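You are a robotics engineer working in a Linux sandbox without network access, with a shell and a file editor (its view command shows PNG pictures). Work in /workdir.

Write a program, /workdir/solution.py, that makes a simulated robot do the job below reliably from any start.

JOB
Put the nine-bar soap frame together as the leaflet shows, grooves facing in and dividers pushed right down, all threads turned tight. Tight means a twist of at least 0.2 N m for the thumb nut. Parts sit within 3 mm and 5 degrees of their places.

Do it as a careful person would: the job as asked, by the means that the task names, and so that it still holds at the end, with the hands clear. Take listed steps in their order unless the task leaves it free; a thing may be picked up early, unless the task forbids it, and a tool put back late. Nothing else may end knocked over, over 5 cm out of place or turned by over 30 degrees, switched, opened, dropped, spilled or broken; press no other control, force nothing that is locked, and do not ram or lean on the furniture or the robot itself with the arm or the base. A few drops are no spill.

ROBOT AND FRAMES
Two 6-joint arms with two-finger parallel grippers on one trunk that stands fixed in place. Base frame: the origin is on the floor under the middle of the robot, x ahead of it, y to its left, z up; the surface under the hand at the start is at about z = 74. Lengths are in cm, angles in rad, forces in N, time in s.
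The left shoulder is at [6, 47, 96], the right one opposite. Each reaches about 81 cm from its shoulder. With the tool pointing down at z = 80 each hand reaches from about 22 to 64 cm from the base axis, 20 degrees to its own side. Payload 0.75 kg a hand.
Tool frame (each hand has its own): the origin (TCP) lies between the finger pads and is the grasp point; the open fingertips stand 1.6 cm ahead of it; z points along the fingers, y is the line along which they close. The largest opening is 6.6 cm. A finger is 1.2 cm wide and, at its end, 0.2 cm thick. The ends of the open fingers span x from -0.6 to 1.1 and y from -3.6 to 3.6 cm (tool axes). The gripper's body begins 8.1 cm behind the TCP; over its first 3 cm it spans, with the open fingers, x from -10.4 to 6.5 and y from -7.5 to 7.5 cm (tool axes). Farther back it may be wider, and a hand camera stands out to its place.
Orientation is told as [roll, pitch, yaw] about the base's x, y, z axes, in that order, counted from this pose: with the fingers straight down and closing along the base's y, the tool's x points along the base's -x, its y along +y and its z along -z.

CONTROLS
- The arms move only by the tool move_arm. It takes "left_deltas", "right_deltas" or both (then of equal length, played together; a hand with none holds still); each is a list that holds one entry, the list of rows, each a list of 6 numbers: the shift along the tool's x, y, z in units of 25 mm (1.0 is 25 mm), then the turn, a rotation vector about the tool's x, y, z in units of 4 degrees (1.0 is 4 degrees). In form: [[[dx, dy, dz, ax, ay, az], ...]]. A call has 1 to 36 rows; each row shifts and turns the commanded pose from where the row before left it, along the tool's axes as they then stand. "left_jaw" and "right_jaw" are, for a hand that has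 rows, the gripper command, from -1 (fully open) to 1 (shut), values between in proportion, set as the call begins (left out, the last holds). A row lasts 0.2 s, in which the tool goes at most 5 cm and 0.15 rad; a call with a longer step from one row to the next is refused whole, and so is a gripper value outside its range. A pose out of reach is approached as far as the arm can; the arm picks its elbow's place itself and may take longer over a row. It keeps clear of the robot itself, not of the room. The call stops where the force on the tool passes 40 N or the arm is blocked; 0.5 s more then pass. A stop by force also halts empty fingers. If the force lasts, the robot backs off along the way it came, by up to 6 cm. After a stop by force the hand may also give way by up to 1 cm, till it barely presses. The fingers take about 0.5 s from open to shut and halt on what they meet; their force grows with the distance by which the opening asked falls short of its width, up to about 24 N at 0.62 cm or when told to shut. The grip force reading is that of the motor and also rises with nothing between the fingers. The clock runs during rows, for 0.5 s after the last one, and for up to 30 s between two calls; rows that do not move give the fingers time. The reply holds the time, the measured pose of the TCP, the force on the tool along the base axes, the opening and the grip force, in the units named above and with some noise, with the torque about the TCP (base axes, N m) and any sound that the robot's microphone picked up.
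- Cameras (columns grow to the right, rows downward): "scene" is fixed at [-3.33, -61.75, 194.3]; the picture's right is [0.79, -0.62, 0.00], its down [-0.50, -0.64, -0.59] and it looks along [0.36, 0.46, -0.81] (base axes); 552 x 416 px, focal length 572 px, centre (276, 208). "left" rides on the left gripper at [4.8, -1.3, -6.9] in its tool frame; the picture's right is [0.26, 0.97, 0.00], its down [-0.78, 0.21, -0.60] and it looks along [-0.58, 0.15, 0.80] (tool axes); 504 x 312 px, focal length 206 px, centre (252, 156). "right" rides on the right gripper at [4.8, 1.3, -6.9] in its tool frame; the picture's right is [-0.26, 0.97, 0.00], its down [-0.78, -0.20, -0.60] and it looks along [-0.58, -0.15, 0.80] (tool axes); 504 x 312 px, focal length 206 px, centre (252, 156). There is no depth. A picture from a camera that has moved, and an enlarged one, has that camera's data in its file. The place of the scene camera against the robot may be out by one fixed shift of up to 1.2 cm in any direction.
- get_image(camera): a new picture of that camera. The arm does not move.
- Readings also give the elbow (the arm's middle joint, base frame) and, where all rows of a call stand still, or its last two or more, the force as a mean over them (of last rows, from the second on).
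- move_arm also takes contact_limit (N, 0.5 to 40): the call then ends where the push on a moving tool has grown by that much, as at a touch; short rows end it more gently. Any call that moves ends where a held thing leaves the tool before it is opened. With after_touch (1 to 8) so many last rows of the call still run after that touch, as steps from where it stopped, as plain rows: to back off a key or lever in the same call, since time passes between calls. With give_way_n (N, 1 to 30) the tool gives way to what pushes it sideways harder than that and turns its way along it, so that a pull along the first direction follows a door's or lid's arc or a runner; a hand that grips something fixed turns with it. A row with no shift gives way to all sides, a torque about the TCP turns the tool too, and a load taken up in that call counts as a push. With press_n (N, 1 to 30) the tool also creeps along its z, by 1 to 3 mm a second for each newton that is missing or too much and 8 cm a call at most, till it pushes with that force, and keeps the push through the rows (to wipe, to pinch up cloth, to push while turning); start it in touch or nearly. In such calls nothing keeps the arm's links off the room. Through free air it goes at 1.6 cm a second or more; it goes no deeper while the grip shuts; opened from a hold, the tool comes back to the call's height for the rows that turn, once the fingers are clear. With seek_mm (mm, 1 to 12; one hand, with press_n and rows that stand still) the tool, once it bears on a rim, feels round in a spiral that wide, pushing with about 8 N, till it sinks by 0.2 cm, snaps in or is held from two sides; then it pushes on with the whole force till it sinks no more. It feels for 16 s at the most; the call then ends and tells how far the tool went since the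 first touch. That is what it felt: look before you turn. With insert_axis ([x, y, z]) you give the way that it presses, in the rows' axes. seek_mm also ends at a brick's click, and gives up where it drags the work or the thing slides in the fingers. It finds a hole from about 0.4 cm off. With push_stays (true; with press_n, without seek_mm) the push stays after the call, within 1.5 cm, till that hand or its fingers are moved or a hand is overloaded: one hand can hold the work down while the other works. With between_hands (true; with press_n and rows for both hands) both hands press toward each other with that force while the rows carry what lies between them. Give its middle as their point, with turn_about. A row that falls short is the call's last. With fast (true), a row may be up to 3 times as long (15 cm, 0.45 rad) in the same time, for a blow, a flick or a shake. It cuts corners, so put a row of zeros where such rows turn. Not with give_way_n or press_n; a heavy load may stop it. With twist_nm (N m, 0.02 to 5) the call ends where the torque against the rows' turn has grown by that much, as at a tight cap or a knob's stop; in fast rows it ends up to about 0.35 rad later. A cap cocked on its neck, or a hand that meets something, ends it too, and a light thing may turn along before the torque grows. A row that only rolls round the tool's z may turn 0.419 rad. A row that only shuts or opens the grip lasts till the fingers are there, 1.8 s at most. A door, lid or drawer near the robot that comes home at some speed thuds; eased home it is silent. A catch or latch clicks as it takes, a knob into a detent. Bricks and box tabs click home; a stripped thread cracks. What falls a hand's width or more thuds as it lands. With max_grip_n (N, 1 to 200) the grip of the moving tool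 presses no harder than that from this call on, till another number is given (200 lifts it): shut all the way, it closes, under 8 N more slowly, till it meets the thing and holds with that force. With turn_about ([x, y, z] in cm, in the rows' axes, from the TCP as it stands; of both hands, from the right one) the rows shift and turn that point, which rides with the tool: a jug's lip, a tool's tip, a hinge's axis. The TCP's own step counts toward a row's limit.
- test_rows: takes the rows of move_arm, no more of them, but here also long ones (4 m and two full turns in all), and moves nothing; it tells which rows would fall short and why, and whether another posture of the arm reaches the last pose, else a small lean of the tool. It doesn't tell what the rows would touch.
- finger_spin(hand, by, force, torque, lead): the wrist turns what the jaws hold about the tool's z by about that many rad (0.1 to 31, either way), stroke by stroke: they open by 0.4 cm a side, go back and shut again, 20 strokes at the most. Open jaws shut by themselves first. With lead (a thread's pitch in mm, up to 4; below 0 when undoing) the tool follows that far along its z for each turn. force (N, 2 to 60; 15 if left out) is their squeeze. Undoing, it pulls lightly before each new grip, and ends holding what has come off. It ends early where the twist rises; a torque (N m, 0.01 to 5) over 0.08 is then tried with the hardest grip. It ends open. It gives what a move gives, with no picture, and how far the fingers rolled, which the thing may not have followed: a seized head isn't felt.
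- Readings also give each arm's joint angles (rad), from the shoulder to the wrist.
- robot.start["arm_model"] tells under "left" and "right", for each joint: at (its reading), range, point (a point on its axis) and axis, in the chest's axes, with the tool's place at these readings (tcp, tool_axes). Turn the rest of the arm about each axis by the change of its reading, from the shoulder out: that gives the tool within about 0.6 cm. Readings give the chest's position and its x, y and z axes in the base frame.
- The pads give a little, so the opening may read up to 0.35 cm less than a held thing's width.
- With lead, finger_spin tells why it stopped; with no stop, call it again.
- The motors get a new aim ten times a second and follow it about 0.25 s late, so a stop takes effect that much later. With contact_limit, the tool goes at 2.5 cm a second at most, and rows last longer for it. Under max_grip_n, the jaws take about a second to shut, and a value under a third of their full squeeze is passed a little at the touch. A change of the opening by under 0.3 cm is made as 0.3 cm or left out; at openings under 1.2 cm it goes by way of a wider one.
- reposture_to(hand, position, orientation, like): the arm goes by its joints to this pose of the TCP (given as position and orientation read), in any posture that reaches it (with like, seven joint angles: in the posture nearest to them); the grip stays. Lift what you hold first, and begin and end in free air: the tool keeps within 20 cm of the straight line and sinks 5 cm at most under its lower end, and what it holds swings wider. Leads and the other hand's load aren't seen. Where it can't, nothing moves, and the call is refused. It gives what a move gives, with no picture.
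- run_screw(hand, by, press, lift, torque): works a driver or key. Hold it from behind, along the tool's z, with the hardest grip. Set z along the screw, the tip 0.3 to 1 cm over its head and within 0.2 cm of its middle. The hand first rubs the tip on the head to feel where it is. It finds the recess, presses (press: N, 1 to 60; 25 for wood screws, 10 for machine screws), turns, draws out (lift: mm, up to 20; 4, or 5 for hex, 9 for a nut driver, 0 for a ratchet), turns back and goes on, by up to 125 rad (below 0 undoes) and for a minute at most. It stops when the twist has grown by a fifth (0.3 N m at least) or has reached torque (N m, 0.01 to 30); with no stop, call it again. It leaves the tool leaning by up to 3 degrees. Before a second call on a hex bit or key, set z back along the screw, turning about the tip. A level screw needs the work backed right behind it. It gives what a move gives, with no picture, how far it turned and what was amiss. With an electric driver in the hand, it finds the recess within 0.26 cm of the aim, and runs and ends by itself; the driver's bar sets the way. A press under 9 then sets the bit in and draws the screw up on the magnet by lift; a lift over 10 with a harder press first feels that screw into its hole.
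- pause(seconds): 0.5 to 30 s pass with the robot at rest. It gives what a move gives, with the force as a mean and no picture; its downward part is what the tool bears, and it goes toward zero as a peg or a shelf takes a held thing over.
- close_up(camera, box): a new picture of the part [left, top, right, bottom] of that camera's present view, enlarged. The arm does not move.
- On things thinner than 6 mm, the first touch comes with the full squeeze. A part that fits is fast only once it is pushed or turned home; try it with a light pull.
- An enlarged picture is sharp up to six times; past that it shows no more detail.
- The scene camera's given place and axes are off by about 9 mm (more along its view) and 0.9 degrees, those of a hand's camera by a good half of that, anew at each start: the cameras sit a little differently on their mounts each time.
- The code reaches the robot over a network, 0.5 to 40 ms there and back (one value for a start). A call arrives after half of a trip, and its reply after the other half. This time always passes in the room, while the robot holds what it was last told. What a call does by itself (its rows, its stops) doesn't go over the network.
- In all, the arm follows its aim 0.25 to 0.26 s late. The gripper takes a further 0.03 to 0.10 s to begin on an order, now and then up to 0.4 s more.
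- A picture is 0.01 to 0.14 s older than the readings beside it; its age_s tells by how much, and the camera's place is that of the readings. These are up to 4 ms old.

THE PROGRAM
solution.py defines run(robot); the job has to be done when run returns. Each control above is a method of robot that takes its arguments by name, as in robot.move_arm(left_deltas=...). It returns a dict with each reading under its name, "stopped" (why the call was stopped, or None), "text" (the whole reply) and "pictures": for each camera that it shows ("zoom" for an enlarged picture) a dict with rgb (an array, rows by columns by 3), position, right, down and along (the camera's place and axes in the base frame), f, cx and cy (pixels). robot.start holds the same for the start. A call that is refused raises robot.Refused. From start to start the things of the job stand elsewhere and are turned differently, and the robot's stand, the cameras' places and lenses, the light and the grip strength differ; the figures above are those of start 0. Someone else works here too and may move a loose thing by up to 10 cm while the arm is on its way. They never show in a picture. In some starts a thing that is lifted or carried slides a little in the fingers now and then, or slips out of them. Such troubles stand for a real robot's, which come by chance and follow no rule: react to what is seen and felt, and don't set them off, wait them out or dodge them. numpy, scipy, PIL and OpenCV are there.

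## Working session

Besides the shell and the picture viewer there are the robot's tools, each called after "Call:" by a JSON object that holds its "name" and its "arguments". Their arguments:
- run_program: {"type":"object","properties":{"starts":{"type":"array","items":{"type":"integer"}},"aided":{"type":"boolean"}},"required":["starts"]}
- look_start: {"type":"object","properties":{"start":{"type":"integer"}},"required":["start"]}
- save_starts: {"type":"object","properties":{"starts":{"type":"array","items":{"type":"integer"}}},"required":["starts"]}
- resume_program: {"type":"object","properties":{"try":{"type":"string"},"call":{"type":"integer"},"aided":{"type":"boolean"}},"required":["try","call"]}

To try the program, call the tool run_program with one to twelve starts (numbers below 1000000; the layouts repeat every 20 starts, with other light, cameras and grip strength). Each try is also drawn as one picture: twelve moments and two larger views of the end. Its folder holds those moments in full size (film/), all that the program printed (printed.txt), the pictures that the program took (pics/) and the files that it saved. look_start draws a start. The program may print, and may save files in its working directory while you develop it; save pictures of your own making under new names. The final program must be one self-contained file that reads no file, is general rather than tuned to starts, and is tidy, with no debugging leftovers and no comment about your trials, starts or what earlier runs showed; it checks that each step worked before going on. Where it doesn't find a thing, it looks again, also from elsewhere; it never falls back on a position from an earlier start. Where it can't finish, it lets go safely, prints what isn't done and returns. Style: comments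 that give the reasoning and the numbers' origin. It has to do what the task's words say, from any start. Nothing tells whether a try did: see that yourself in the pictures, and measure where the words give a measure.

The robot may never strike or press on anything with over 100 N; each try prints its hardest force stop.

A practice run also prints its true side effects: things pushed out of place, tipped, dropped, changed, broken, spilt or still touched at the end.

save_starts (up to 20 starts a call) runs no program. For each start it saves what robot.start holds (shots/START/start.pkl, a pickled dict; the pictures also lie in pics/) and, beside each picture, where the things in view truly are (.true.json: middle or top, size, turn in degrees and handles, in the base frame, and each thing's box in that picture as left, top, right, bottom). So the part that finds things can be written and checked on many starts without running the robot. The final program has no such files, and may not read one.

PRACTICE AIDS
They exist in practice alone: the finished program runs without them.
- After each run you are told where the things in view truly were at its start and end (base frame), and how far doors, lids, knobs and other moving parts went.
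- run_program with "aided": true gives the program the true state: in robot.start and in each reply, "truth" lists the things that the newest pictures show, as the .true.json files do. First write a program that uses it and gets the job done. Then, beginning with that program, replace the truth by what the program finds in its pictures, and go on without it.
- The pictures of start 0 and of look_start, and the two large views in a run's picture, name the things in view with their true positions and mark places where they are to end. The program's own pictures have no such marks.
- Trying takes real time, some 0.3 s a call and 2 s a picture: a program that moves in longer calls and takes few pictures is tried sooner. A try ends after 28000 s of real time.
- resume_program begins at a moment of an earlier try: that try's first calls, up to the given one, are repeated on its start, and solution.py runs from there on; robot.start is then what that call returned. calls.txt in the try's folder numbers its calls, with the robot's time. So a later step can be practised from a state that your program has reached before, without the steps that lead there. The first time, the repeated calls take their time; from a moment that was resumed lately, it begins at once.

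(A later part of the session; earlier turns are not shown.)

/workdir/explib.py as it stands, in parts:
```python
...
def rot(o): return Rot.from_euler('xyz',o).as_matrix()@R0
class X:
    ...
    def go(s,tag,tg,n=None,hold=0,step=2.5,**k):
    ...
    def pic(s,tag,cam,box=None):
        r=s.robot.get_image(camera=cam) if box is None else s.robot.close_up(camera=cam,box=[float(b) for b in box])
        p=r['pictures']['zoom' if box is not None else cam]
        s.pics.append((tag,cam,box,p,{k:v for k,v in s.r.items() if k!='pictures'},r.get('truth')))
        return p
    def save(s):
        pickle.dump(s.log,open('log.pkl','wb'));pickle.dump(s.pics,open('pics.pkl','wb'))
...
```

View /workdir/view/a.png

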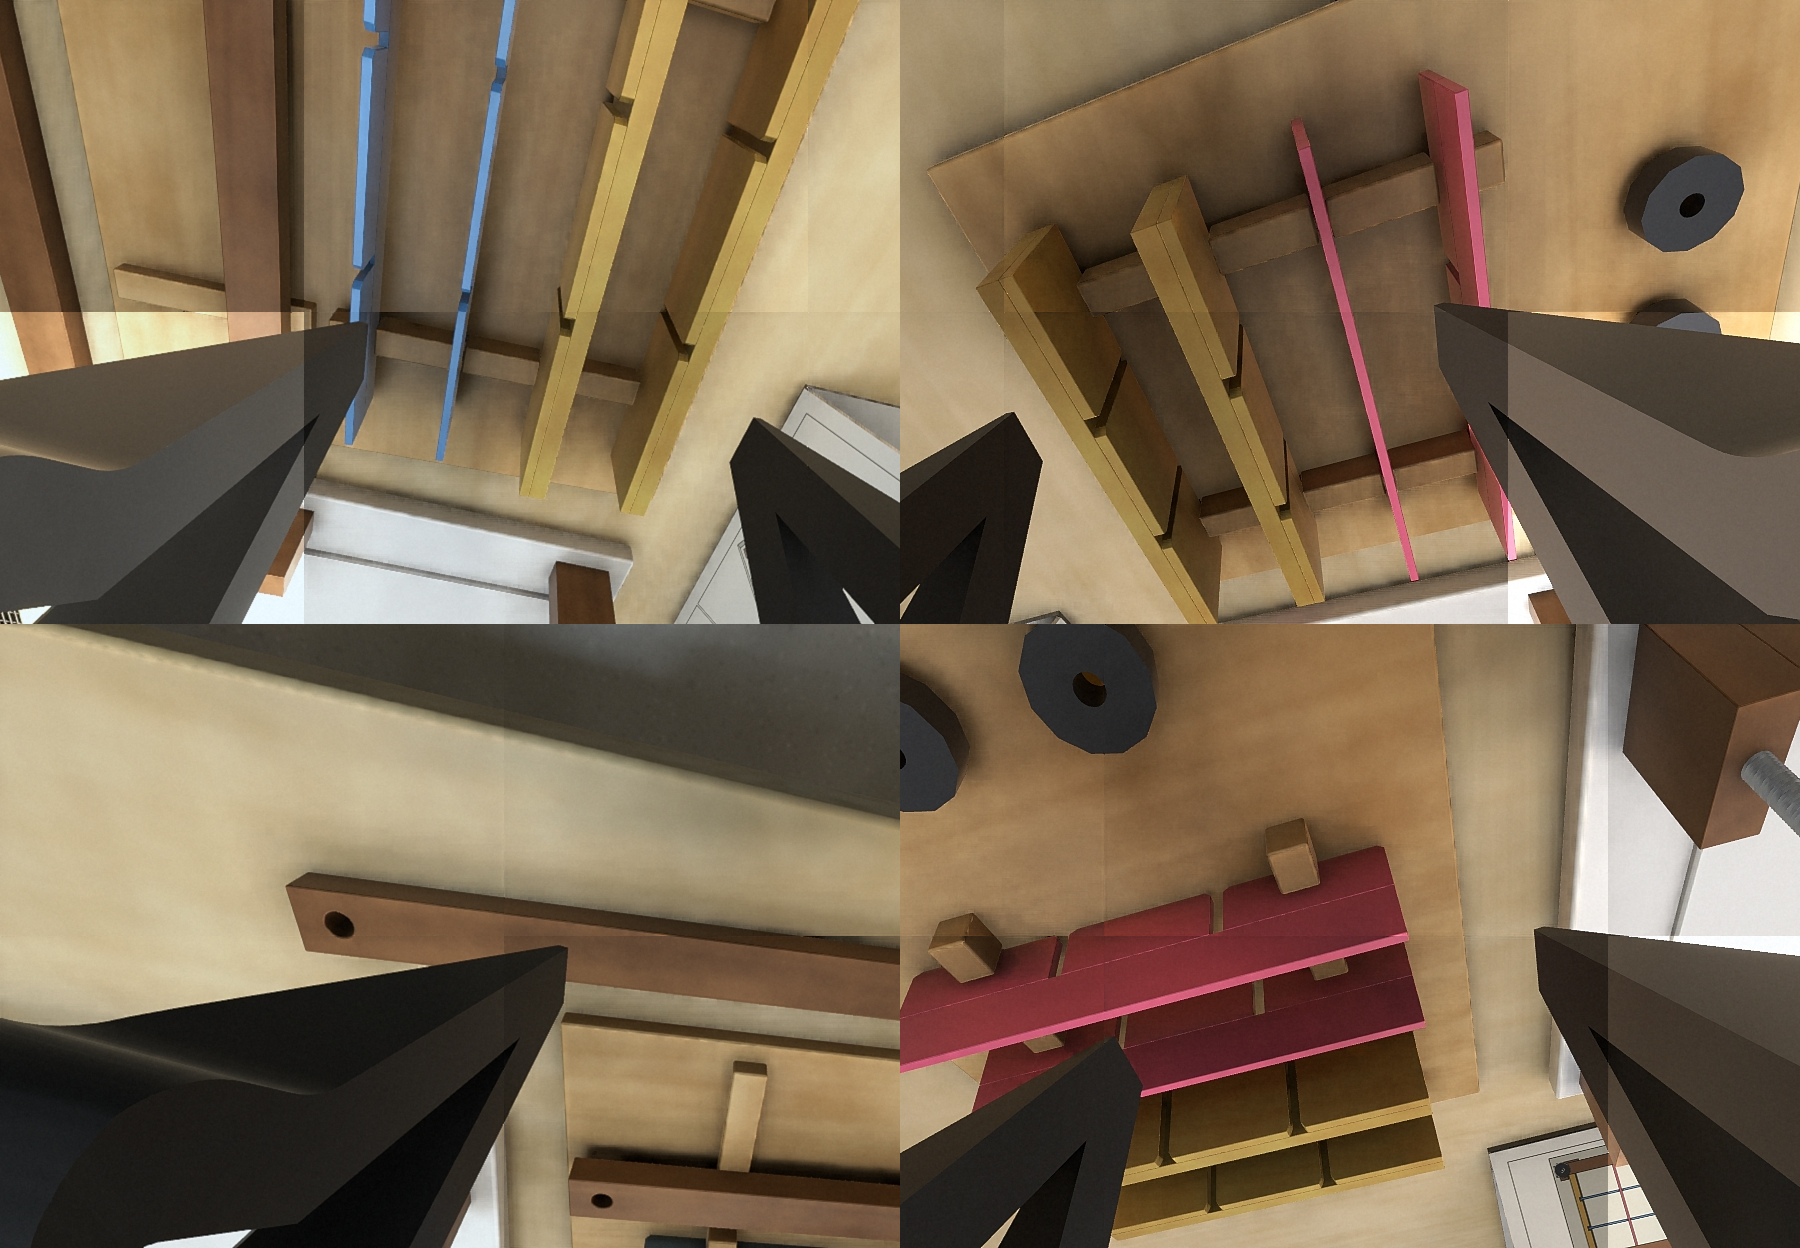

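```bash
mkdir -p /workdir/src && cd /workdir && cat > src/a_geom.py <<'E'
import itertools

import cv2
import numpy as np
from scipy.spatial.transform import Rotation

# ---------------------------------------------------------------------------------------------
# Poses: 4 x 4 matrices, lengths in cm, angles in rad
# ---------------------------------------------------------------------------------------------

DEG = np.pi / 180
X, Y, Z = np.eye(3)


def turn(vector):
    return cv2.Rodrigues(np.array(vector, float))[0]


def turn_of(matrix):
    return Rotation.from_matrix(matrix).as_rotvec()


def pose(position=(0, 0, 0), rotation=np.eye(3)):
    T = np.eye(4)
    T[:3, :3], T[:3, 3] = rotation, position
    return T


def flat(x, y, z, yaw=0.0):
    return pose((x, y, z), turn(Z * yaw))


def inverse(T):
    return pose(-T[:3, :3].T @ T[:3, 3], T[:3, :3].T)


def apply(T, points):
    return np.asarray(points, float) @ T[:3, :3].T + T[:3, 3]


def step_pose(step):
    return pose(step[:3], turn(step[3:]))


def step_between(A, B):
    """Shift and turn that lead from pose A to pose B, in A's axes."""
    T = inverse(A) @ B
    return np.r_[T[:3, 3], turn_of(T[:3, :3])]


def shifted(T, shift):
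    return pose(T[:3, 3] + shift, T[:3, :3])


def yaw_of(T):
    return np.arctan2(T[1, 0], T[0, 0])


def wrap(angle, period=2 * np.pi):
    return (angle + period / 2) % period - period / 2


def unit(vector):
    return vector / np.linalg.norm(vector)


norm = np.linalg.norm
E
cat > src/b_model.py <<'E'


# ---------------------------------------------------------------------------------------------
# Models of the things. Each is a few convex solids; its origin is the middle of its foot,
# x runs along it and z up.
# ---------------------------------------------------------------------------------------------

TABLE, WHITE, BROWN, YELLOW, RACK, BLUE, PINK, BLACK, STEEL, HOLE, FINGER, HIDDEN = range(12)


class Solid:
    """A convex outline drawn out along one axis; the outline is in the two other axes, in order."""

    def __init__(self, outline, axis, low, high, tint):
        outline = np.array(outline, float)
        n = len(outline)
        self.tint = tint
        self.corners = np.vstack([np.insert(outline, axis, level, axis=1) for level in (low, high)])
        ring = [(i, (i + 1) % n) for i in range(n)]
        self.edges = np.array(ring + [(a + n, b + n) for a, b in ring] + [(i, i + n) for i in range(n)])
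        along = np.eye(3)[axis]
        normals = np.vstack([np.cross(self.corners[[b for _, b in ring]] - self.corners[:n], along), along, along])
        self.set_faces(normals, self.corners[list(range(n)) + [0, n]])

    def set_faces(self, normals, points):
        normals = normals / norm(normals, axis=1, keepdims=True)
        normals *= np.sign(np.sum(normals * (points - self.corners.mean(0)), axis=1))[:, None]
        self.normals, self.offsets = normals, np.sum(normals * points, axis=1)


def box(xs, ys, zs, tint):
    return Solid([(xs[0], ys[0]), (xs[1], ys[0]), (xs[1], ys[1]), (xs[0], ys[1])], 2, zs[0], zs[1], tint)


def disc(x, y, radius, zs, tint, sides=20):
    angles = np.arange(sides) * 2 * np.pi / sides
    return Solid(np.c_[x + radius * np.cos(angles), y + radius * np.sin(angles)], 2, zs[0], zs[1], tint)


def span(half):
    return -half, half


G = dict(plate=1.2, floor=1.5, floor_x=9.85, floor_y=7.4, plate_x=13.5, plate_y=10.5,
         post_in=11.05, post_out=12.85, post_y0=5.9, post_y1=9.4, top=5.8, lead=0.2, lead_h=0.4,
         wing_x=8.5, wing_in=8.62, wing_out=9.4, wing_top=5.8, wlead=0.2, wlead_h=0.4,
         stud_x=12.0, stud_y=8.0, stud_r=0.3, stud_top=8.8, stud_c=0.1,
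         side_l=11.0, side_g=3.3, end_l=7.45, end_g=2.5, wall_t=0.55, wall_h=4.6, groove=0.2, groove_y=0.05,
         flare=0.15, flare_h=0.3, end_c=0.1, end_ch=0.2, side_c=0.1, side_ch=0.2,
         long_l=10.25, long_g=3.3, cross_l=7.85, cross_g=2.5, div_t=0.15, div_h=4.2, slot=0.2, slot_h=2.1,
         sflare=0.15, sflare_h=0.3, div_c=0.15, div_ch=0.3,
         bar_l=13.0, bar_w=1.0, bar_h=1.2, hole_x=12.0, hole_r=0.38, nut_r=1.35, nut_h=1.6, nut_hole=0.3,
         board=0.8, rail_x=6.6, rail_w=0.5, rail_top=2.2, srail_x=4.7, lrack_x=13.5, srack_x=10, rack_y=12.5)


def base_solids():
    g = G
    solids = [box(span(g['plate_x']), span(g['plate_y']), (0, g['plate']), WHITE),
              box(span(g['floor_x']), span(g['floor_y']), (g['plate'], g['floor']), WHITE)]
    for sx, sy in itertools.product((1, -1), repeat=2):
        post = [(g['post_in'], g['plate']), (g['post_out'], g['plate']), (g['post_out'], g['top']),
                (g['post_in'] + g['lead'], g['top']), (g['post_in'], g['top'] - g['lead_h'])]
        wing = [(g['wing_in'], g['plate']), (g['wing_out'], g['plate']), (g['wing_out'], g['wing_top']),
                (g['wing_in'] + g['wlead'], g['wing_top']), (g['wing_in'], g['wing_top'] - g['wlead_h'])]
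        solids += [Solid(np.array(post) * (sx, 1), 1, sy * g['post_y0'], sy * g['post_y1'], BROWN),
                   Solid(np.array(wing) * (sy, 1), 0, sx * g['wing_x'], sx * g['post_in'], BROWN),
                   disc(sx * g['stud_x'], sy * g['stud_y'], g['stud_r'], (g['top'], g['stud_top'] - g['stud_c']), STEEL)]
    return solids


def wall_solids(half, groove_at, c, ch):
    """A side or an end: a back plate and three panels with the grooves between them, facing +y."""
    g = G
    h, w, f, fh = g['wall_h'], g['groove'], g['flare'], g['flare_h']
    back = [(-half + c, 0), (half - c, 0), (half, ch), (half, h), (-half, h), (-half, ch)]
    a, b = groove_at - w, groove_at + w
    middle = [(-a, 0), (a, 0), (a, h - fh), (a - f, h), (-a + f, h), (-a, h - fh)]
    outer = np.array([(b, 0), (half - c, 0), (half, ch), (half, h), (b + f, h), (b, h - fh)])
    return [Solid(back, 1, -g['wall_t'], g['groove_y'], YELLOW)] + [
        Solid(panel, 1, g['groove_y'], g['wall_t'], YELLOW) for panel in (middle, outer, outer * (-1, 1))]


def divider_solids(half, slot_at, slots_up, tint):
    g = G
    h, m, f, fh, c, ch = g['div_h'], g['slot_h'], g['sflare'], g['sflare_h'], g['div_c'], g['div_ch']
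    a, b = slot_at - g['slot'], slot_at + g['slot']
    if slots_up:
        strip = [(-half + c, 0), (half - c, 0), (half, ch), (half, m), (-half, m), (-half, ch)]
        middle = [(-a, m), (a, m), (a, h - fh), (a - f, h), (-a + f, h), (-a, h - fh)]
        outer = np.array([(b, m), (half, m), (half, h), (b + f, h), (b, h - fh)])
    else:
        strip = [(-half, m), (half, m), (half, h), (-half, h)]
        middle = [(-a, m), (a, m), (a, fh), (a - f, 0), (-a + f, 0), (-a, fh)]
        outer = np.array([(b, m), (half, m), (half, ch), (half - c, 0), (b + f, 0), (b, fh)])
    return [Solid(part, 1, -g['div_t'], g['div_t'], tint) for part in (strip, middle, outer, outer * (-1, 1))]


def bar_solids():
    g = G
    return [box(span(g['bar_l']), span(g['bar_w']), (0, g['bar_h']), BROWN)] + [
        disc(x, 0, g['hole_r'], (-0.002, g['bar_h'] + 0.002), HOLE, 12) for x in span(g['hole_x'])]


def nut_solids():
    g = G
    return [disc(0, 0, g['nut_r'], (0, g['nut_h']), BLACK, 12),
            disc(0, 0, g['nut_hole'], (-0.002, g['nut_h'] + 0.002), HOLE, 12)]


def rack_solids(half, rail_at):
    g = G
    return [box(span(half), span(g['rack_y']), (0, g['board']), RACK)] + [
        box((x - g['rail_w'], x + g['rail_w']), (-3.2, 11.4), (g['board'], g['rail_top']), RACK) for x in span(rail_at)]


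def make_solids():
    g = G
    return {'base': base_solids(),
            'side': wall_solids(g['side_l'], g['side_g'], g['side_c'], g['side_ch']),
            'end': wall_solids(g['end_l'], g['end_g'], g['end_c'], g['end_ch']),
            'long divider': divider_solids(g['long_l'], g['long_g'], True, BLUE),
            'cross divider': divider_solids(g['cross_l'], g['cross_g'], False, PINK),
            'bar': bar_solids(), 'nut': nut_solids(),
            'long rack': rack_solids(g['lrack_x'], g['rail_x']), 'short rack': rack_solids(g['srack_x'], g['srail_x'])}


SOLIDS = make_solids()


class Body:
    """A thing, a hand or a camera, with its pose in the frame of whatever carries it."""

    def __init__(self, kind, local, parent=None):
        self.kind, self.local, self.parent = kind, local, parent
        self.solids = SOLIDS.get(kind, [])

    @property
    def T(self):
        return self.local if self.parent is None else self.parent.T @ self.local

    @property
    def at(self):
        return self.T[:3, 3]

    def put(self, T):
        self.local = T if self.parent is None else inverse(self.parent.T) @ T

    def hand_to(self, parent):
        T = self.T
        self.parent = parent
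        self.put(T)

    def chain(self):
        return [self] + (self.parent.chain() if self.parent else [])
E
cat > src/c_vision.py <<'E'


# ---------------------------------------------------------------------------------------------
# Seeing: the models' edges are drawn into each picture and pulled onto the picture's edges
# ---------------------------------------------------------------------------------------------

TABLE_Z = 74.0

# Look of each material on a level face: log brightness, log red/green, log blue/green.
LOOKS = np.array([
    (5.20, 0.12, -0.33),    # table
    (5.40, 0.00, 0.00),     # white
    (4.55, 0.42, -0.36),    # brown
    (4.95, 0.19, -0.75),    # yellow
    (4.95, 0.27, -0.50),    # rack
    (4.95, -0.38, 0.33),    # blue
    (4.95, 0.72, 0.22),     # pink
    (4.05, 0.00, 0.05),     # black
    (5.00, 0.00, 0.00),     # steel
    (3.20, 0.10, -0.05),    # hole
    (3.60, 0.02, -0.02),    # finger
    (3.60, 0.00, 0.00)])    # hidden
UPRIGHT_SHADE = 0.55        # an upright face is darker than a level one by this much (log)
LOOK_SPREAD = np.array([0.40, 0.10, 0.16])


def look_of(rgb):
    """Brightness and hue as logarithms, so that exposure and cast drop out of any difference."""
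    logs = np.log(rgb + 8.0)
    return np.stack([np.log(rgb.mean(-1) + 8.0), logs[..., 0] - logs[..., 1], logs[..., 2] - logs[..., 1]], -1)


def sample(image, points):
    points = points.astype(np.float32)
    return cv2.remap(image, points[..., 0], points[..., 1], cv2.INTER_LINEAR, borderMode=cv2.BORDER_REPLICATE)


class View:
    """One picture, plain or enlarged, and the camera (x right, y down, z along) that took it."""

    def __init__(self, picture, camera):
        self.camera = camera
        self.rgb = np.asarray(picture['rgb'], np.float32)
        self.f = picture['f']
        self.centre = np.array([picture['cx'], picture['cy']]) - 0.5
        self.size = np.array(self.rgb.shape[1::-1])

    def pixels(self, in_camera):
        return self.f * in_camera[..., :2] / np.maximum(in_camera[..., 2:], 1e-3) + self.centre

    def project(self, points):
        return self.pixels(apply(inverse(self.camera.T), points))

    def rays(self, pixels):
        flat_part = (np.asarray(pixels, float) - self.centre) / self.f
        return np.concatenate([flat_part, np.ones_like(flat_part[..., :1])], -1)

    def on_level(self, pixels, z):
        T = self.camera.T
        rays = self.rays(pixels) @ T[:3, :3].T
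        return T[:3, 3] + rays * ((z - T[2, 3]) / np.minimum(rays[..., 2:], -1e-3))

    def inside(self, pixels, margin=0):
        return np.all((pixels >= margin) & (pixels <= self.size - 1 - margin), axis=-1)

    def cast(self, pixels, bodies):
        """Depth, material and face normal (camera axes) of what the models show at these pixels."""
        to_camera = inverse(self.camera.T)
        rays = self.rays(pixels)
        up = to_camera[:3, 2]
        depth = (TABLE_Z - self.camera.at[2]) / np.minimum(rays @ up, -1e-3)
        tint, normal = np.full(len(rays), TABLE), np.tile(up, (len(rays), 1))
        low, high = pixels.min(0), pixels.max(0)
        for body in bodies:
            T = to_camera @ body.T
            for solid in body.solids:
                corners = apply(T, solid.corners)
                if corners[:, 2].max() < 0.5:
                    continue
                near = np.arange(len(rays))
                if corners[:, 2].min() > 0.5:
                    drawn = self.pixels(corners)
                    a, b = drawn.min(0), drawn.max(0)
                    if (a > high).any() or (b < low).any():
                        continue
                    near = np.flatnonzero((pixels[:, 0] >= a[0]) & (pixels[:, 0] <= b[0])
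                                          & (pixels[:, 1] >= a[1]) & (pixels[:, 1] <= b[1]))
                normals = solid.normals @ T[:3, :3].T
                slope = rays[near] @ normals.T
                t = (solid.offsets + normals @ T[:3, 3]) / np.where(np.abs(slope) < 1e-9, 1e-9, slope)
                entries = np.where(slope < 0, t, -1e9)
                entry, leave = entries.max(1, initial=-1e9), np.where(slope >= 0, t, 1e9).min(1, initial=1e9)
                hit = (entry < leave) & (entry > 0.5) & (entry < depth[near])
                if hit.any():
                    depth[near[hit]], tint[near[hit]] = entry[hit], solid.tint
                    normal[near[hit]] = normals[entries[hit].argmax(1)]
        return depth, tint, normal


class Marks:
    """Points on the visible edges of some bodies in one view, with the contrast expected there."""

    def __init__(self, view, bodies, scene, spacing=6.0):
        self.view, self.bodies = view, list(bodies)
        to_camera = inverse(view.camera.T)
        found = [self.spread(k, to_camera @ body.T, spacing) for k, body in enumerate(self.bodies)]
        self.owner, self.local, self.points, along, self.edge = (np.concatenate(column) for column in zip(*found))
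        self.count = len(self.owner)
        if not self.count:
            return
        pixels = view.pixels(self.points)
        tangent = view.pixels(self.points + 0.01 * along) - pixels
        tangent /= norm(tangent, axis=1, keepdims=True) + 1e-12
        self.normal = tangent[:, ::-1] * (1, -1)
        # Rays just beside a point tell whether it is seen; rays farther out, what lies either side.
        beside = pixels + np.array([-0.05, 0.05, -1.8, 1.8])[:, None, None] * self.normal
        depth, tint, face = (a.reshape(4, self.count, *a.shape[1:]) for a in view.cast(beside.reshape(-1, 2), scene))
        gap = depth[:2] - self.points[:, 2]
        seen = (gap.min(0) > -0.08) & (np.abs(gap).min(0) < 0.08)
        bent = np.sum(face[0] * face[1], axis=1) < 0.8
        real = (tint[0] != tint[1]) | bent | (np.abs(gap).max(0) > 0.25)
        clean = (tint[0] == tint[2]) & (tint[1] == tint[3]) & (tint != HIDDEN).all(0)
        clean &= (np.sum(face[:2] * face[2:], axis=2) > 0.8).all(0) | (tint[0] != tint[1])
        looks = LOOKS[tint[2:]]
        looks[..., 0] -= UPRIGHT_SHADE * (1 - np.clip(face[2:] @ to_camera[:3, 2], 0, 1)) * (tint[2:] < STEEL)
        self.contrast = looks[1] - looks[0]
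        self.tints = tint[2:].T
        keep = seen & real & clean & (norm(self.contrast / LOOK_SPREAD, axis=1) > 0.9)
        for name in ('owner', 'local', 'points', 'normal', 'contrast', 'tints', 'edge'):
            setattr(self, name, getattr(self, name)[keep])
        self.count = int(keep.sum())

    def spread(self, index, T, spacing):
        view, solids = self.view, self.bodies[index].solids
        ends = np.concatenate([solid.corners[solid.edges] for solid in solids])
        in_camera = apply(T, ends)
        depth = np.maximum(in_camera[..., 2].mean(1), 3.0)
        length = norm(ends[:, 1] - ends[:, 0], axis=1) * view.f / depth
        counts = np.where(length > 1.0, np.clip(np.round(length / spacing), 1, 300), 0).astype(int)
        edge = np.repeat(np.arange(len(ends)), counts)
        part = ((np.arange(len(edge)) - np.repeat(np.cumsum(counts) - counts, counts) + 0.5) / counts[edge])[:, None]
        local = ends[edge, 0] * (1 - part) + ends[edge, 1] * part
        points = apply(T, local)
        ok = (points[:, 2] > 1.5) & view.inside(view.pixels(points), 4)
        along = (in_camera[:, 1] - in_camera[:, 0])[edge[ok]]
        return np.full(ok.sum(), index), local[ok], points[ok], along, np.c_[edge[ok], part[ok]]

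    def world(self):
        points = np.empty_like(self.local)
        for k, body in enumerate(self.bodies):
            points[self.owner == k] = apply(body.T, self.local[self.owner == k])
        return points

    def likeness(self, contrast):
        """0 to 1: how well a measured contrast agrees with the expected one, in kind and in size."""
        expected = self.contrast / LOOK_SPREAD
        expected = expected.reshape((self.count,) + (1,) * (contrast.ndim - 2) + (3,))
        measured = contrast / LOOK_SPREAD
        size = norm(expected, axis=-1)
        share = np.sum(measured * expected, -1) / size ** 2
        miss = norm(measured - np.clip(share, 0.6, 1.4)[..., None] * expected, axis=-1)
        return np.clip(share / 0.4, 0, 1) / (1 + (miss / (0.8 + 0.2 * size)) ** 4)

    def search(self, reach):
        """Look across each mark, reach pixels either way, for up to three edges that could be its own."""
        self.origin = self.view.project(self.world())
        reach = int(np.ceil(reach)) + 3
        steps = np.arange(-reach, reach + 1)
        line = self.origin[:, None] + steps[None, :, None] * self.normal[:, None]
        tangent = (self.normal[:, ::-1] * (-1, 1))[:, None]
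        colours = sum(sample(self.view.rgb, line + k * tangent) for k in (-1.3, 0, 1.3)) / 3
        slope = norm(colours[:, 2:] - colours[:, :-2], axis=2)
        before, here, after = slope[:, :-2], slope[:, 1:-1], slope[:, 2:]
        looks = look_of(colours)
        merit = self.likeness(looks[:, 4:] - looks[:, :-4])
        sharp = here / (norm(colours[:, 4:] - colours[:, :-4], axis=2) + 6.0)
        merit *= (here >= before) & (here > after) & self.view.inside(line[:, 2:-2], 2)
        merit *= np.clip((sharp - 0.3) / 0.3, 0, 1)
        place = steps[2:-2] + 0.5 * (before - after) / np.minimum(before - 2 * here + after, -1e-6)
        best = np.argsort(-merit, axis=1)[:, :3]
        self.places, self.merits = np.take_along_axis(place, best, 1), np.take_along_axis(merit, best, 1)

    def misses(self, width):
        """Distance from each mark to its most likely edge, and the trust in that pairing."""
        now = np.sum((self.view.project(self.world()) - self.origin) * self.normal, axis=1)
        miss = self.places - now[:, None]
        trust = self.merits / (1 + (miss / width) ** 2) ** 2
        best = trust.argmax(1)[:, None]
        miss, top = np.take_along_axis(miss, best, 1)[:, 0], np.take_along_axis(trust, best, 1)[:, 0]
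        return miss, top * top / (trust.sum(1) + 1e-9)

    def slopes(self, free):
        """How far each mark moves across its edge for a step of each free body, in that body's axes."""
        C, points = self.view.camera.T, self.world()
        p = apply(inverse(C), points)
        across = np.c_[self.normal, -np.sum(self.normal * p[:, :2], axis=1) / p[:, 2]] * self.view.f / p[:, 2:]
        across = across @ C[:3, :3].T
        J = np.zeros((self.count, 6 * len(free)))
        for k, body in enumerate(free):
            carried = np.array([body in owner.chain() for owner in self.bodies], float)[self.owner]
            sign = carried - (body in self.view.camera.chain())
            if sign.any():
                T = body.T
                moment = np.cross(points - T[:3, 3], across)
                J[:, 6 * k:6 * k + 6] = sign[:, None] * np.c_[across @ T[:3, :3], moment @ T[:3, :3]]
        return J


def doubt(shift, angle):
    """Standard deviations of a pose along and about its own axes, from cm and degrees."""
    return np.maximum(np.r_[np.broadcast_to(shift, 3), np.broadcast_to(angle, 3) * DEG], 1e-5)


class Fit:
    """Moves the free bodies (a dict of their doubts) till the bodies' edges lie on the pictures'."""

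    def __init__(self, views, bodies, scene, free, reaches=(12, 5, 2.5), priors=None):
        self.free = list(free)
        priors = [(priors or {}).get(body, body.local) for body in free]
        stiffness = 1 / np.concatenate([free[body] for body in free]) ** 2
        self.marks, H = [], np.diag(stiffness)
        for reach in reaches:
            self.marks = [m for m in (Marks(view, bodies, scene) for view in views) if m.count]
            for marks in self.marks:
                marks.search(reach)
            for width in np.geomspace(0.8 * reach, max(0.25 * reach, 0.9), 4):
                H = np.diag(stiffness)
                pull = -stiffness * np.concatenate([step_between(T, body.local) for T, body in zip(priors, free)])
                for marks in self.marks:
                    miss, trust = marks.misses(width)
                    J = marks.slopes(self.free)
                    # Neighbouring marks share their errors, so each counts as 1.5 pixels at best.
                    weight = trust / max(width, 1.5) ** 2
                    H += J.T @ (J * weight[:, None])
                    pull += J.T @ (miss * weight)
                for body, step in zip(free, np.linalg.solve(H, pull).reshape(-1, 6)):
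                    body.local = body.local @ step_pose(step)
        self.covariance = np.linalg.inv(H)

    def support(self, body=None, view=None):
        """The share of a body's marks that lie on a fitting edge, and the number of its marks."""
        hits = total = 0
        for marks in self.marks:
            if view is None or marks.view.camera is view.camera:
                own = np.array([body is None or b is body for b in marks.bodies])[marks.owner]
                miss, trust = marks.misses(2.0)
                hits += np.sum(own & (np.abs(miss) < 1.2) & (trust > 0.15))
                total += own.sum()
        return hits / max(total, 1), int(total)

    def doubt_of(self, body):
        k = 6 * self.free.index(body)
        return np.sqrt(np.diag(self.covariance)[k:k + 6])


def best_step(view, bodies, scene, mover, steps, blur):
    """Tries many small steps of one body (a thing or the camera's carrier) against one view at once."""
    marks = Marks(view, bodies, scene, spacing=max(5.0, 2.5 * blur))
    if marks.count < 8:
        return np.zeros(6), 0.0
    looks = look_of(cv2.GaussianBlur(view.rgb, (0, 0), 0.6 * blur))
    T, to_camera = mover.T, inverse(view.camera.T)
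    local = apply(inverse(T), marks.world())
    rotations = Rotation.from_rotvec(steps[:, 3:]).as_matrix()
    scores = []
    for k in range(0, len(steps), 1000):
        R, shift = rotations[k:k + 1000], steps[k:k + 1000, None, :3]
        moved = (local - shift) @ R if mover in view.camera.chain() else local @ R.transpose(0, 2, 1) + shift
        pixels = view.pixels(apply(to_camera @ T, moved)).transpose(1, 0, 2)
        across = 1.3 * blur * marks.normal[:, None]
        merit = marks.likeness(sample(looks, pixels + across) - sample(looks, pixels - across))
        scores.append(np.mean(merit * view.inside(pixels), axis=0))
    scores = np.concatenate(scores)
    return steps[scores.argmax()], scores.max()


def grid(*ranges):
    """All steps of a six-axis grid; each range is (limit, pitch), or 0 for an axis that is held."""
    axes = [np.arange(-round(r[0] / r[1]), round(r[0] / r[1]) + 1) * r[1] if r else [0.0] for r in ranges]
    return np.stack(np.meshgrid(*axes, indexing='ij'), -1).reshape(-1, 6)
E
cat > dev.py <<'E'
import pickle,sys,glob,time,json
from PIL import Image
for _f in sorted(glob.glob('/workdir/src/[a-y]_*.py')): exec(compile(open(_f).read(),_f,'exec'))
np.set_printoptions(suppress=True,linewidth=200,precision=3)
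def cam_pose(p):
    R=np.array([p['right'],p['down'],p['along']]).T
    u,_,vt=np.linalg.svd(R)
    return pose(p['position'],u@vt)
def tool_pose(r,h):
    return pose(r[h+'_position'],Rotation.from_euler('xyz',r[h+'_orientation']).as_matrix()@np.diag([-1.,1,-1]))
def draw(view,bodies,scene,scale=2,reach=3):
    im=cv2.resize(np.clip(view.rgb,0,255).astype(np.uint8),None,fx=scale,fy=scale,interpolation=cv2.INTER_CUBIC)
    m=Marks(view,bodies,scene,spacing=4)
    if m.count:
        m.search(reach);miss,tr=m.misses(2.0)
        for p,a,t in zip(m.origin,miss,tr):
            c=(0,255,0) if (abs(a)<1.2 and t>0.15) else (255,0,255) if t<0.02 else (255,255,0)
            cv2.circle(im,tuple(int(round(v*8)) for v in (p+.5)*scale-.5),8,c,-1,cv2.LINE_AA,3)
    return im
def sheet(ims,cols,out='/workdir/view/a.png'):
    w=max(i.shape[1] for i in ims);h=max(i.shape[0] for i in ims)
    W=np.zeros((h*((len(ims)+cols-1)//cols),w*min(cols,len(ims)),3),np.uint8)
    for j,i in enumerate(ims): W[(j//cols)*h:(j//cols)*h+i.shape[0],(j%cols)*w:(j%cols)*w+i.shape[1]]=i
    Image.fromarray(W).save(out)
E
cat > t1.py <<'E'
exec(open('dev.py').read())
P=pickle.load(open('runs/005_start3/pics.pkl','rb'))
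base=Body('base',flat(45.6,-15.9,74,-93*DEG))
ims=[];cams=[]
for i in range(6):
    ps=[p for p in P if p[0].startswith(f'v{i}')]
    C0=cam_pose(ps[0][3]);cam=Body('cam',C0.copy())
    vs=[View(p[3],cam) for p in ps]
    t=time.time()
    s,sc=best_step(vs[0],[base],[base],cam,grid(0,0,0,(8*DEG,.8*DEG),(8*DEG,.8*DEG),(6*DEG,2*DEG)),2.5)
    cam.local=cam.local@step_pose(s);t1=time.time()-t
    f=Fit(vs[:1],[base],[base],{cam:doubt(1,4)},(10,5,3))
    T=tool_pose(ps[0][4],'right');M=inverse(T)@C0
    print(i,s[3:]/DEG,round(sc,2),f.support(),round(t1,2),round(time.time()-t,2),step_between(T,cam.T@inverse(M))*[1,1,1,57,57,57])
    ims.append(draw(vs[0],[base],[base],1.5))
    cams.append(cam.T)
pickle.dump(cams,open('cams5.pkl','wb'))
sheet(ims,2)
E
python3 t1.py
```

```text
0 [ 0.  -1.6  0. ] 0.52 (np.float64(0.5588235294117647), 238) 0.21 0.24 [ 0.201 -0.381 -0.071  0.322 -0.154  1.037]
1 [ 0.8 -0.8  0. ] 0.47 (np.float64(0.453125), 384) 0.32 0.35 [ 0.263 -0.177  0.111  0.534 -0.351  0.786]
2 [ 2.4 -1.6  0. ] 0.46 (np.float64(0.4633333333333333), 300) 0.2 0.23 [ 0.455 -0.086  0.283  0.583  1.288  0.633]
3 [ 0.8 -1.6 -2. ] 0.4 (np.float64(0.3898305084745763), 295) 0.2 0.23 [ 0.303 -0.213 -0.104  0.604  1.149  0.702]
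4 [ 0.  -1.6  0. ] 0.56 (np.float64(0.40669856459330145), 209) 0.14 0.17 [ 0.096 -0.394  0.162 -0.399  0.23   0.825]
5 [ 0.  -0.8  2. ] 0.54 (np.float64(0.5684931506849316), 146) 0.09 0.12 [-0.079 -0.094  0.206 -0.837 -0.121  1.158]
```

View /workdir/view/a.png

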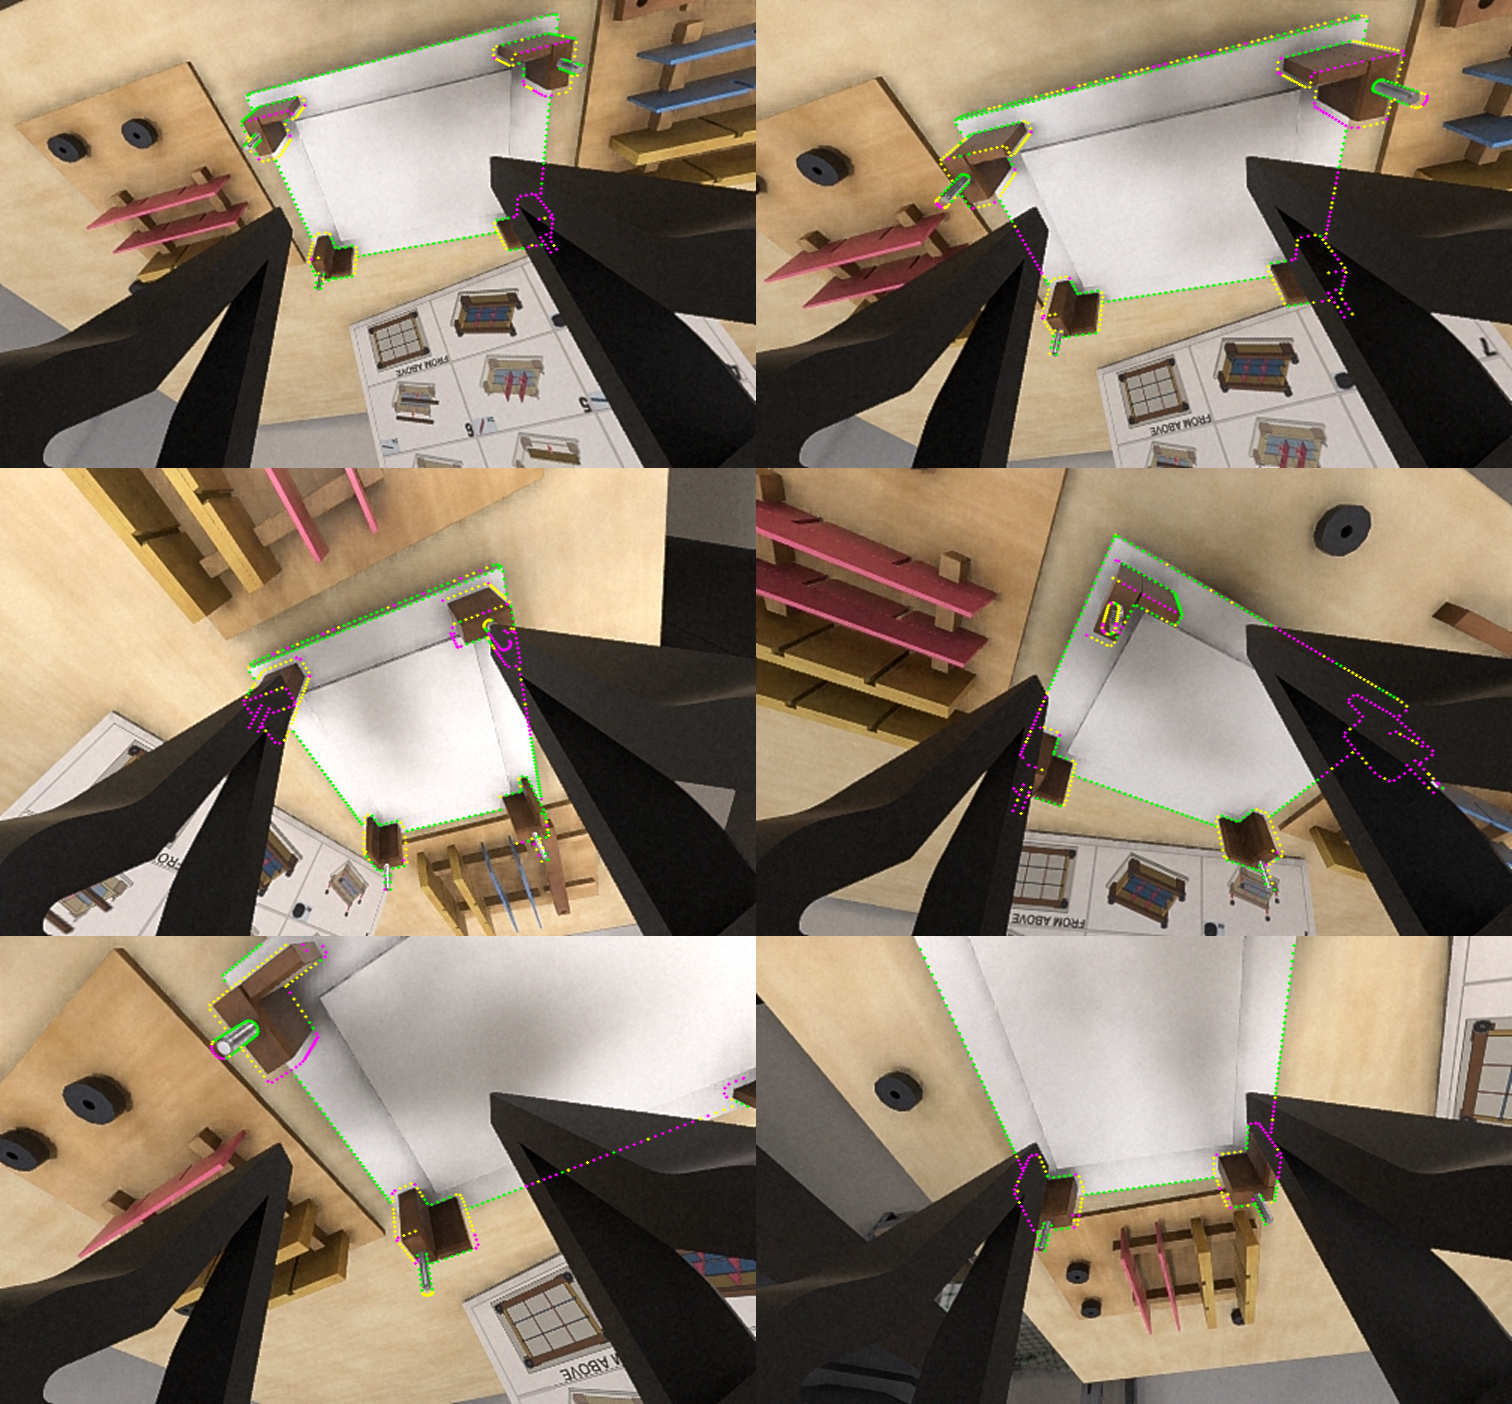

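```bash
cd /workdir && cat >> dev.py <<'E'
def refresh(bodies):
    SOLIDS.update(make_solids())
    for b in bodies:
        if b.kind in SOLIDS: b.solids=SOLIDS[b.kind]
def geofit(groups,free,params,reaches,sig=0.3,verbose=True):
    """groups: list of (views,bodies,scene)"""
    allb=list({id(b):b for g in groups for b in g[2]}.values())
    fl=list(free);pri=[b.local.copy() for b in fl];g0=np.array([G[k] for k in params])
    st=np.r_[1/np.concatenate([free[b] for b in fl])**2,np.full(len(params),1/sig**2)]
    def ends(sol): return np.concatenate([s.corners[s.edges] for s in sol])
    for reach in reaches:
        ms=[m for m in (Marks(v,b,s,4) for vs,b,s in groups for v in vs) if m.count]
        for m in ms:m.search(reach)
        E0={k:ends(v) for k,v in make_solids().items()};dE=[]
        for k in params:
            G[k]+=1e-3;dE.append({kk:(ends(v)-E0[kk])/1e-3 for kk,v in make_solids().items()});G[k]-=1e-3
        for width in np.geomspace(.8*reach,max(.25*reach,.9),4):
            H=np.diag(st);g=-st*np.r_[np.concatenate([step_between(T,b.local) for T,b in zip(pri,fl)]),np.array([G[k] for k in params])-g0]
            DL=[]
            for m in ms:
                miss,tr=m.misses(width);J=m.slopes(fl)
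                C=m.view.camera.T;p=apply(inverse(C),m.world())
                ac=(np.c_[m.normal,-np.sum(m.normal*p[:,:2],1)/p[:,2]]*m.view.f/p[:,2:])@C[:3,:3].T
                dl=np.zeros((len(params),m.count,3));Jg=np.zeros((m.count,len(params)))
                for k,b in enumerate(m.bodies):
                    o=m.owner==k;e=m.edge[o,0].astype(int);t=m.edge[o,1:2]
                    for j in range(len(params)):
                        d=dE[j][b.kind][e];dl[j,o]=d[:,0]*(1-t)+d[:,1]*t
                        Jg[o,j]=np.sum(ac[o]*(dl[j,o]@b.T[:3,:3].T),1)
                DL.append(dl);J=np.c_[J,Jg];w=tr/max(width,1.5)**2
                H+=J.T@(J*w[:,None]);g+=J.T@(miss*w)
            s=np.linalg.solve(H,g)
            for b,x in zip(fl,s[:6*len(fl)].reshape(-1,6)): b.local=b.local@step_pose(x)
            for k,x in zip(params,s[6*len(fl):]):G[k]+=x
            for m,dl in zip(ms,DL): m.local=m.local+np.tensordot(s[6*len(fl):],dl,1)
        refresh(allb)
    sd=np.sqrt(np.diag(np.linalg.inv(H)))[6*len(fl):]
    if verbose:print(', '.join(f'{k}={G[k]:.3f}({d:.3f})' for k,d in zip(params,sd)))
    return ms
E
cat > t2.py <<'E'
exec(open('dev.py').read())
P=pickle.load(open('runs/005_start3/pics.pkl','rb'))
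base=Body('base',flat(45.6,-15.9,74,-93*DEG))
G.update(post_y0=6.2,post_y1=9.2,wing_out=9.2,post_out=12.7,wing_x=8.9,stud_top=8.6);refresh([base])
cams=[Body('cam',T) for T in pickle.load(open('cams5.pkl','rb'))]
V=[[View(p[3],cams[i]) for p in P if p[0].startswith(f'v{i}')] for i in range(6)]
par='plate post_in post_out post_y0 post_y1 top lead lead_h wing_x wing_in wing_out wing_top wlead wlead_h stud_x stud_y stud_r stud_top'.split()
fr={c:doubt(1,3) for c in cams}
geofit([([v[0] for v in V],[base],[base])],fr,par,(6,5,4,3),0.2)
geofit([(sum(V,[]),[base],[base])],fr,par,(10,8,5,3,2.5),0.2)
sheet([draw(v,[base],[base],1.2) for v in [V[0][1],V[0][2],V[1][1],V[3][1],V[4][1],V[4][2]]],3)
pickle.dump([c.T for c in cams],open('cams5b.pkl','wb'))
E
python3 t2.py
```

```text
plate=1.222(0.087), post_in=11.137(0.028), post_out=12.537(0.026), post_y0=6.350(0.020), post_y1=9.385(0.021), top=5.862(0.087), lead=0.113(0.037), lead_h=0.395(0.183), wing_x=8.784(0.026), wing_in=8.707(0.029), wing_out=9.387(0.022), wing_top=5.812(0.092), wlead=0.213(0.179), wlead_h=0.401(0.157), stud_x=11.863(0.028), stud_y=8.089(0.021), stud_r=0.292(0.010), stud_top=8.444(0.099)
plate=0.939(0.012), post_in=11.115(0.005), post_out=12.529(0.004), post_y0=6.328(0.003), post_y1=9.375(0.004), top=5.589(0.011), lead=0.144(0.037), lead_h=0.253(0.027), wing_x=8.739(0.004), wing_in=8.695(0.005), wing_out=9.375(0.004), wing_top=5.580(0.011), wlead=0.137(0.007), wlead_h=0.430(0.038), stud_x=11.843(0.004), stud_y=8.077(0.003), stud_r=0.298(0.002), stud_top=8.174(0.015)
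```

View /workdir/view/a.png

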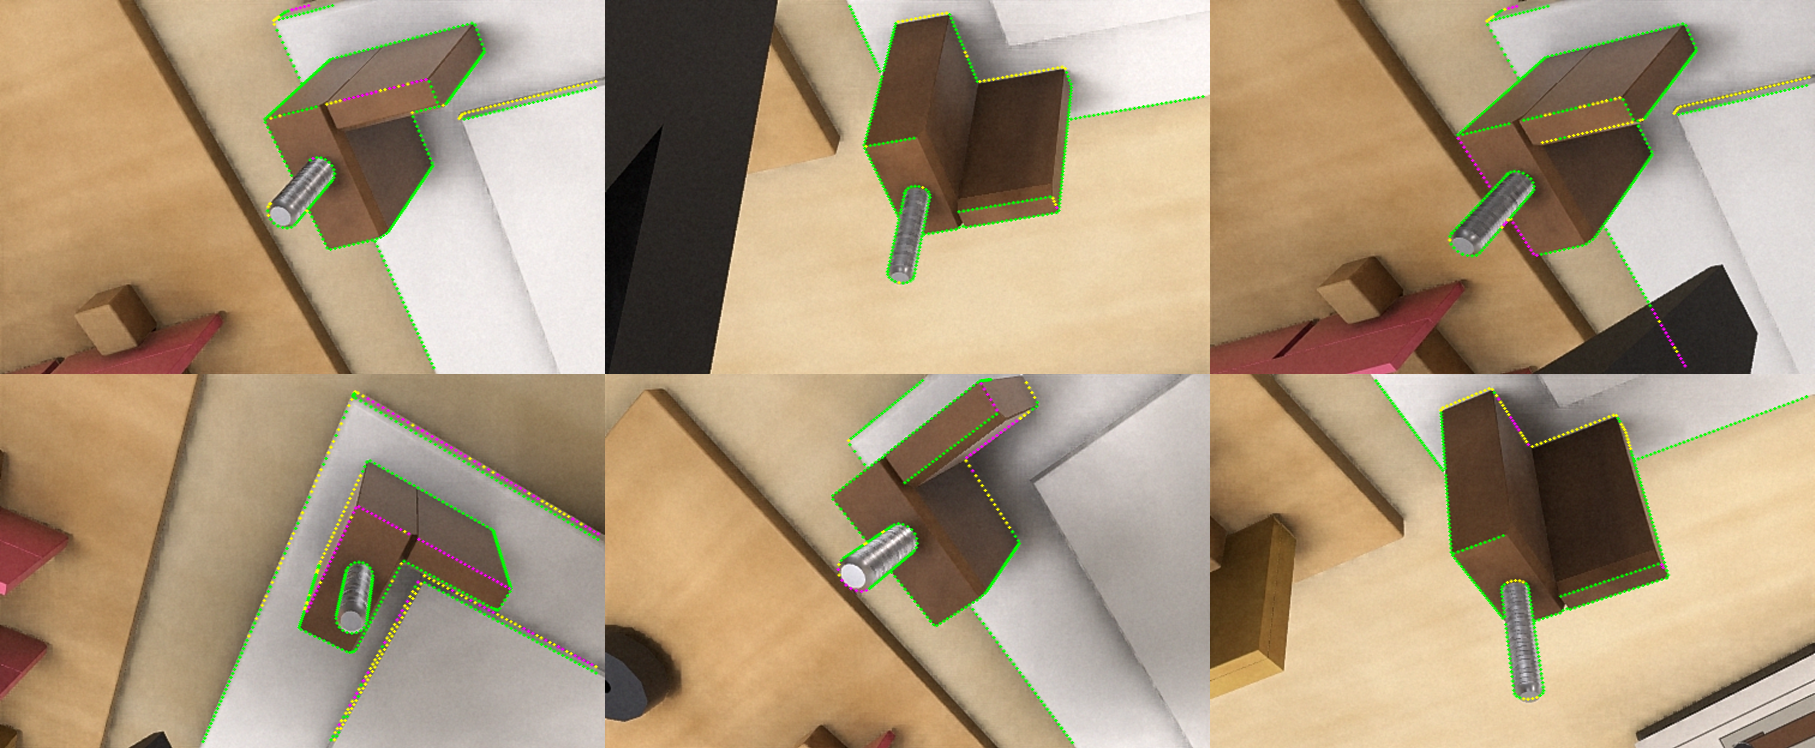

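```bash
cd /workdir; cat > exp.py <<'E'
def run(robot):
    x=X(robot)
    x.go('v',{'left':([44,48,88],rot([0,0,0.7])),'right':([44,-50,88],rot([0,0,-0.7]))},hold=2)
    for i,j in enumerate([-1,-0.4,0.2,0.7,1]):
        x.go('v',{h:(x.cmd[h][0],None) for h in x.cmd},hold=5,left_jaw=j,right_jaw=j)
        for h in('left','right'):
            x.pic(f'v{i}',h);x.pic(f'v{i}',h,[147,70,357,200])
        print(j,x.r['left_grip_width'],x.r['right_grip_width'],x.r['left_grasp_force'])
    x.save()
E
cat explib.py exp.py > solution.py
```

```text
(no output)
```

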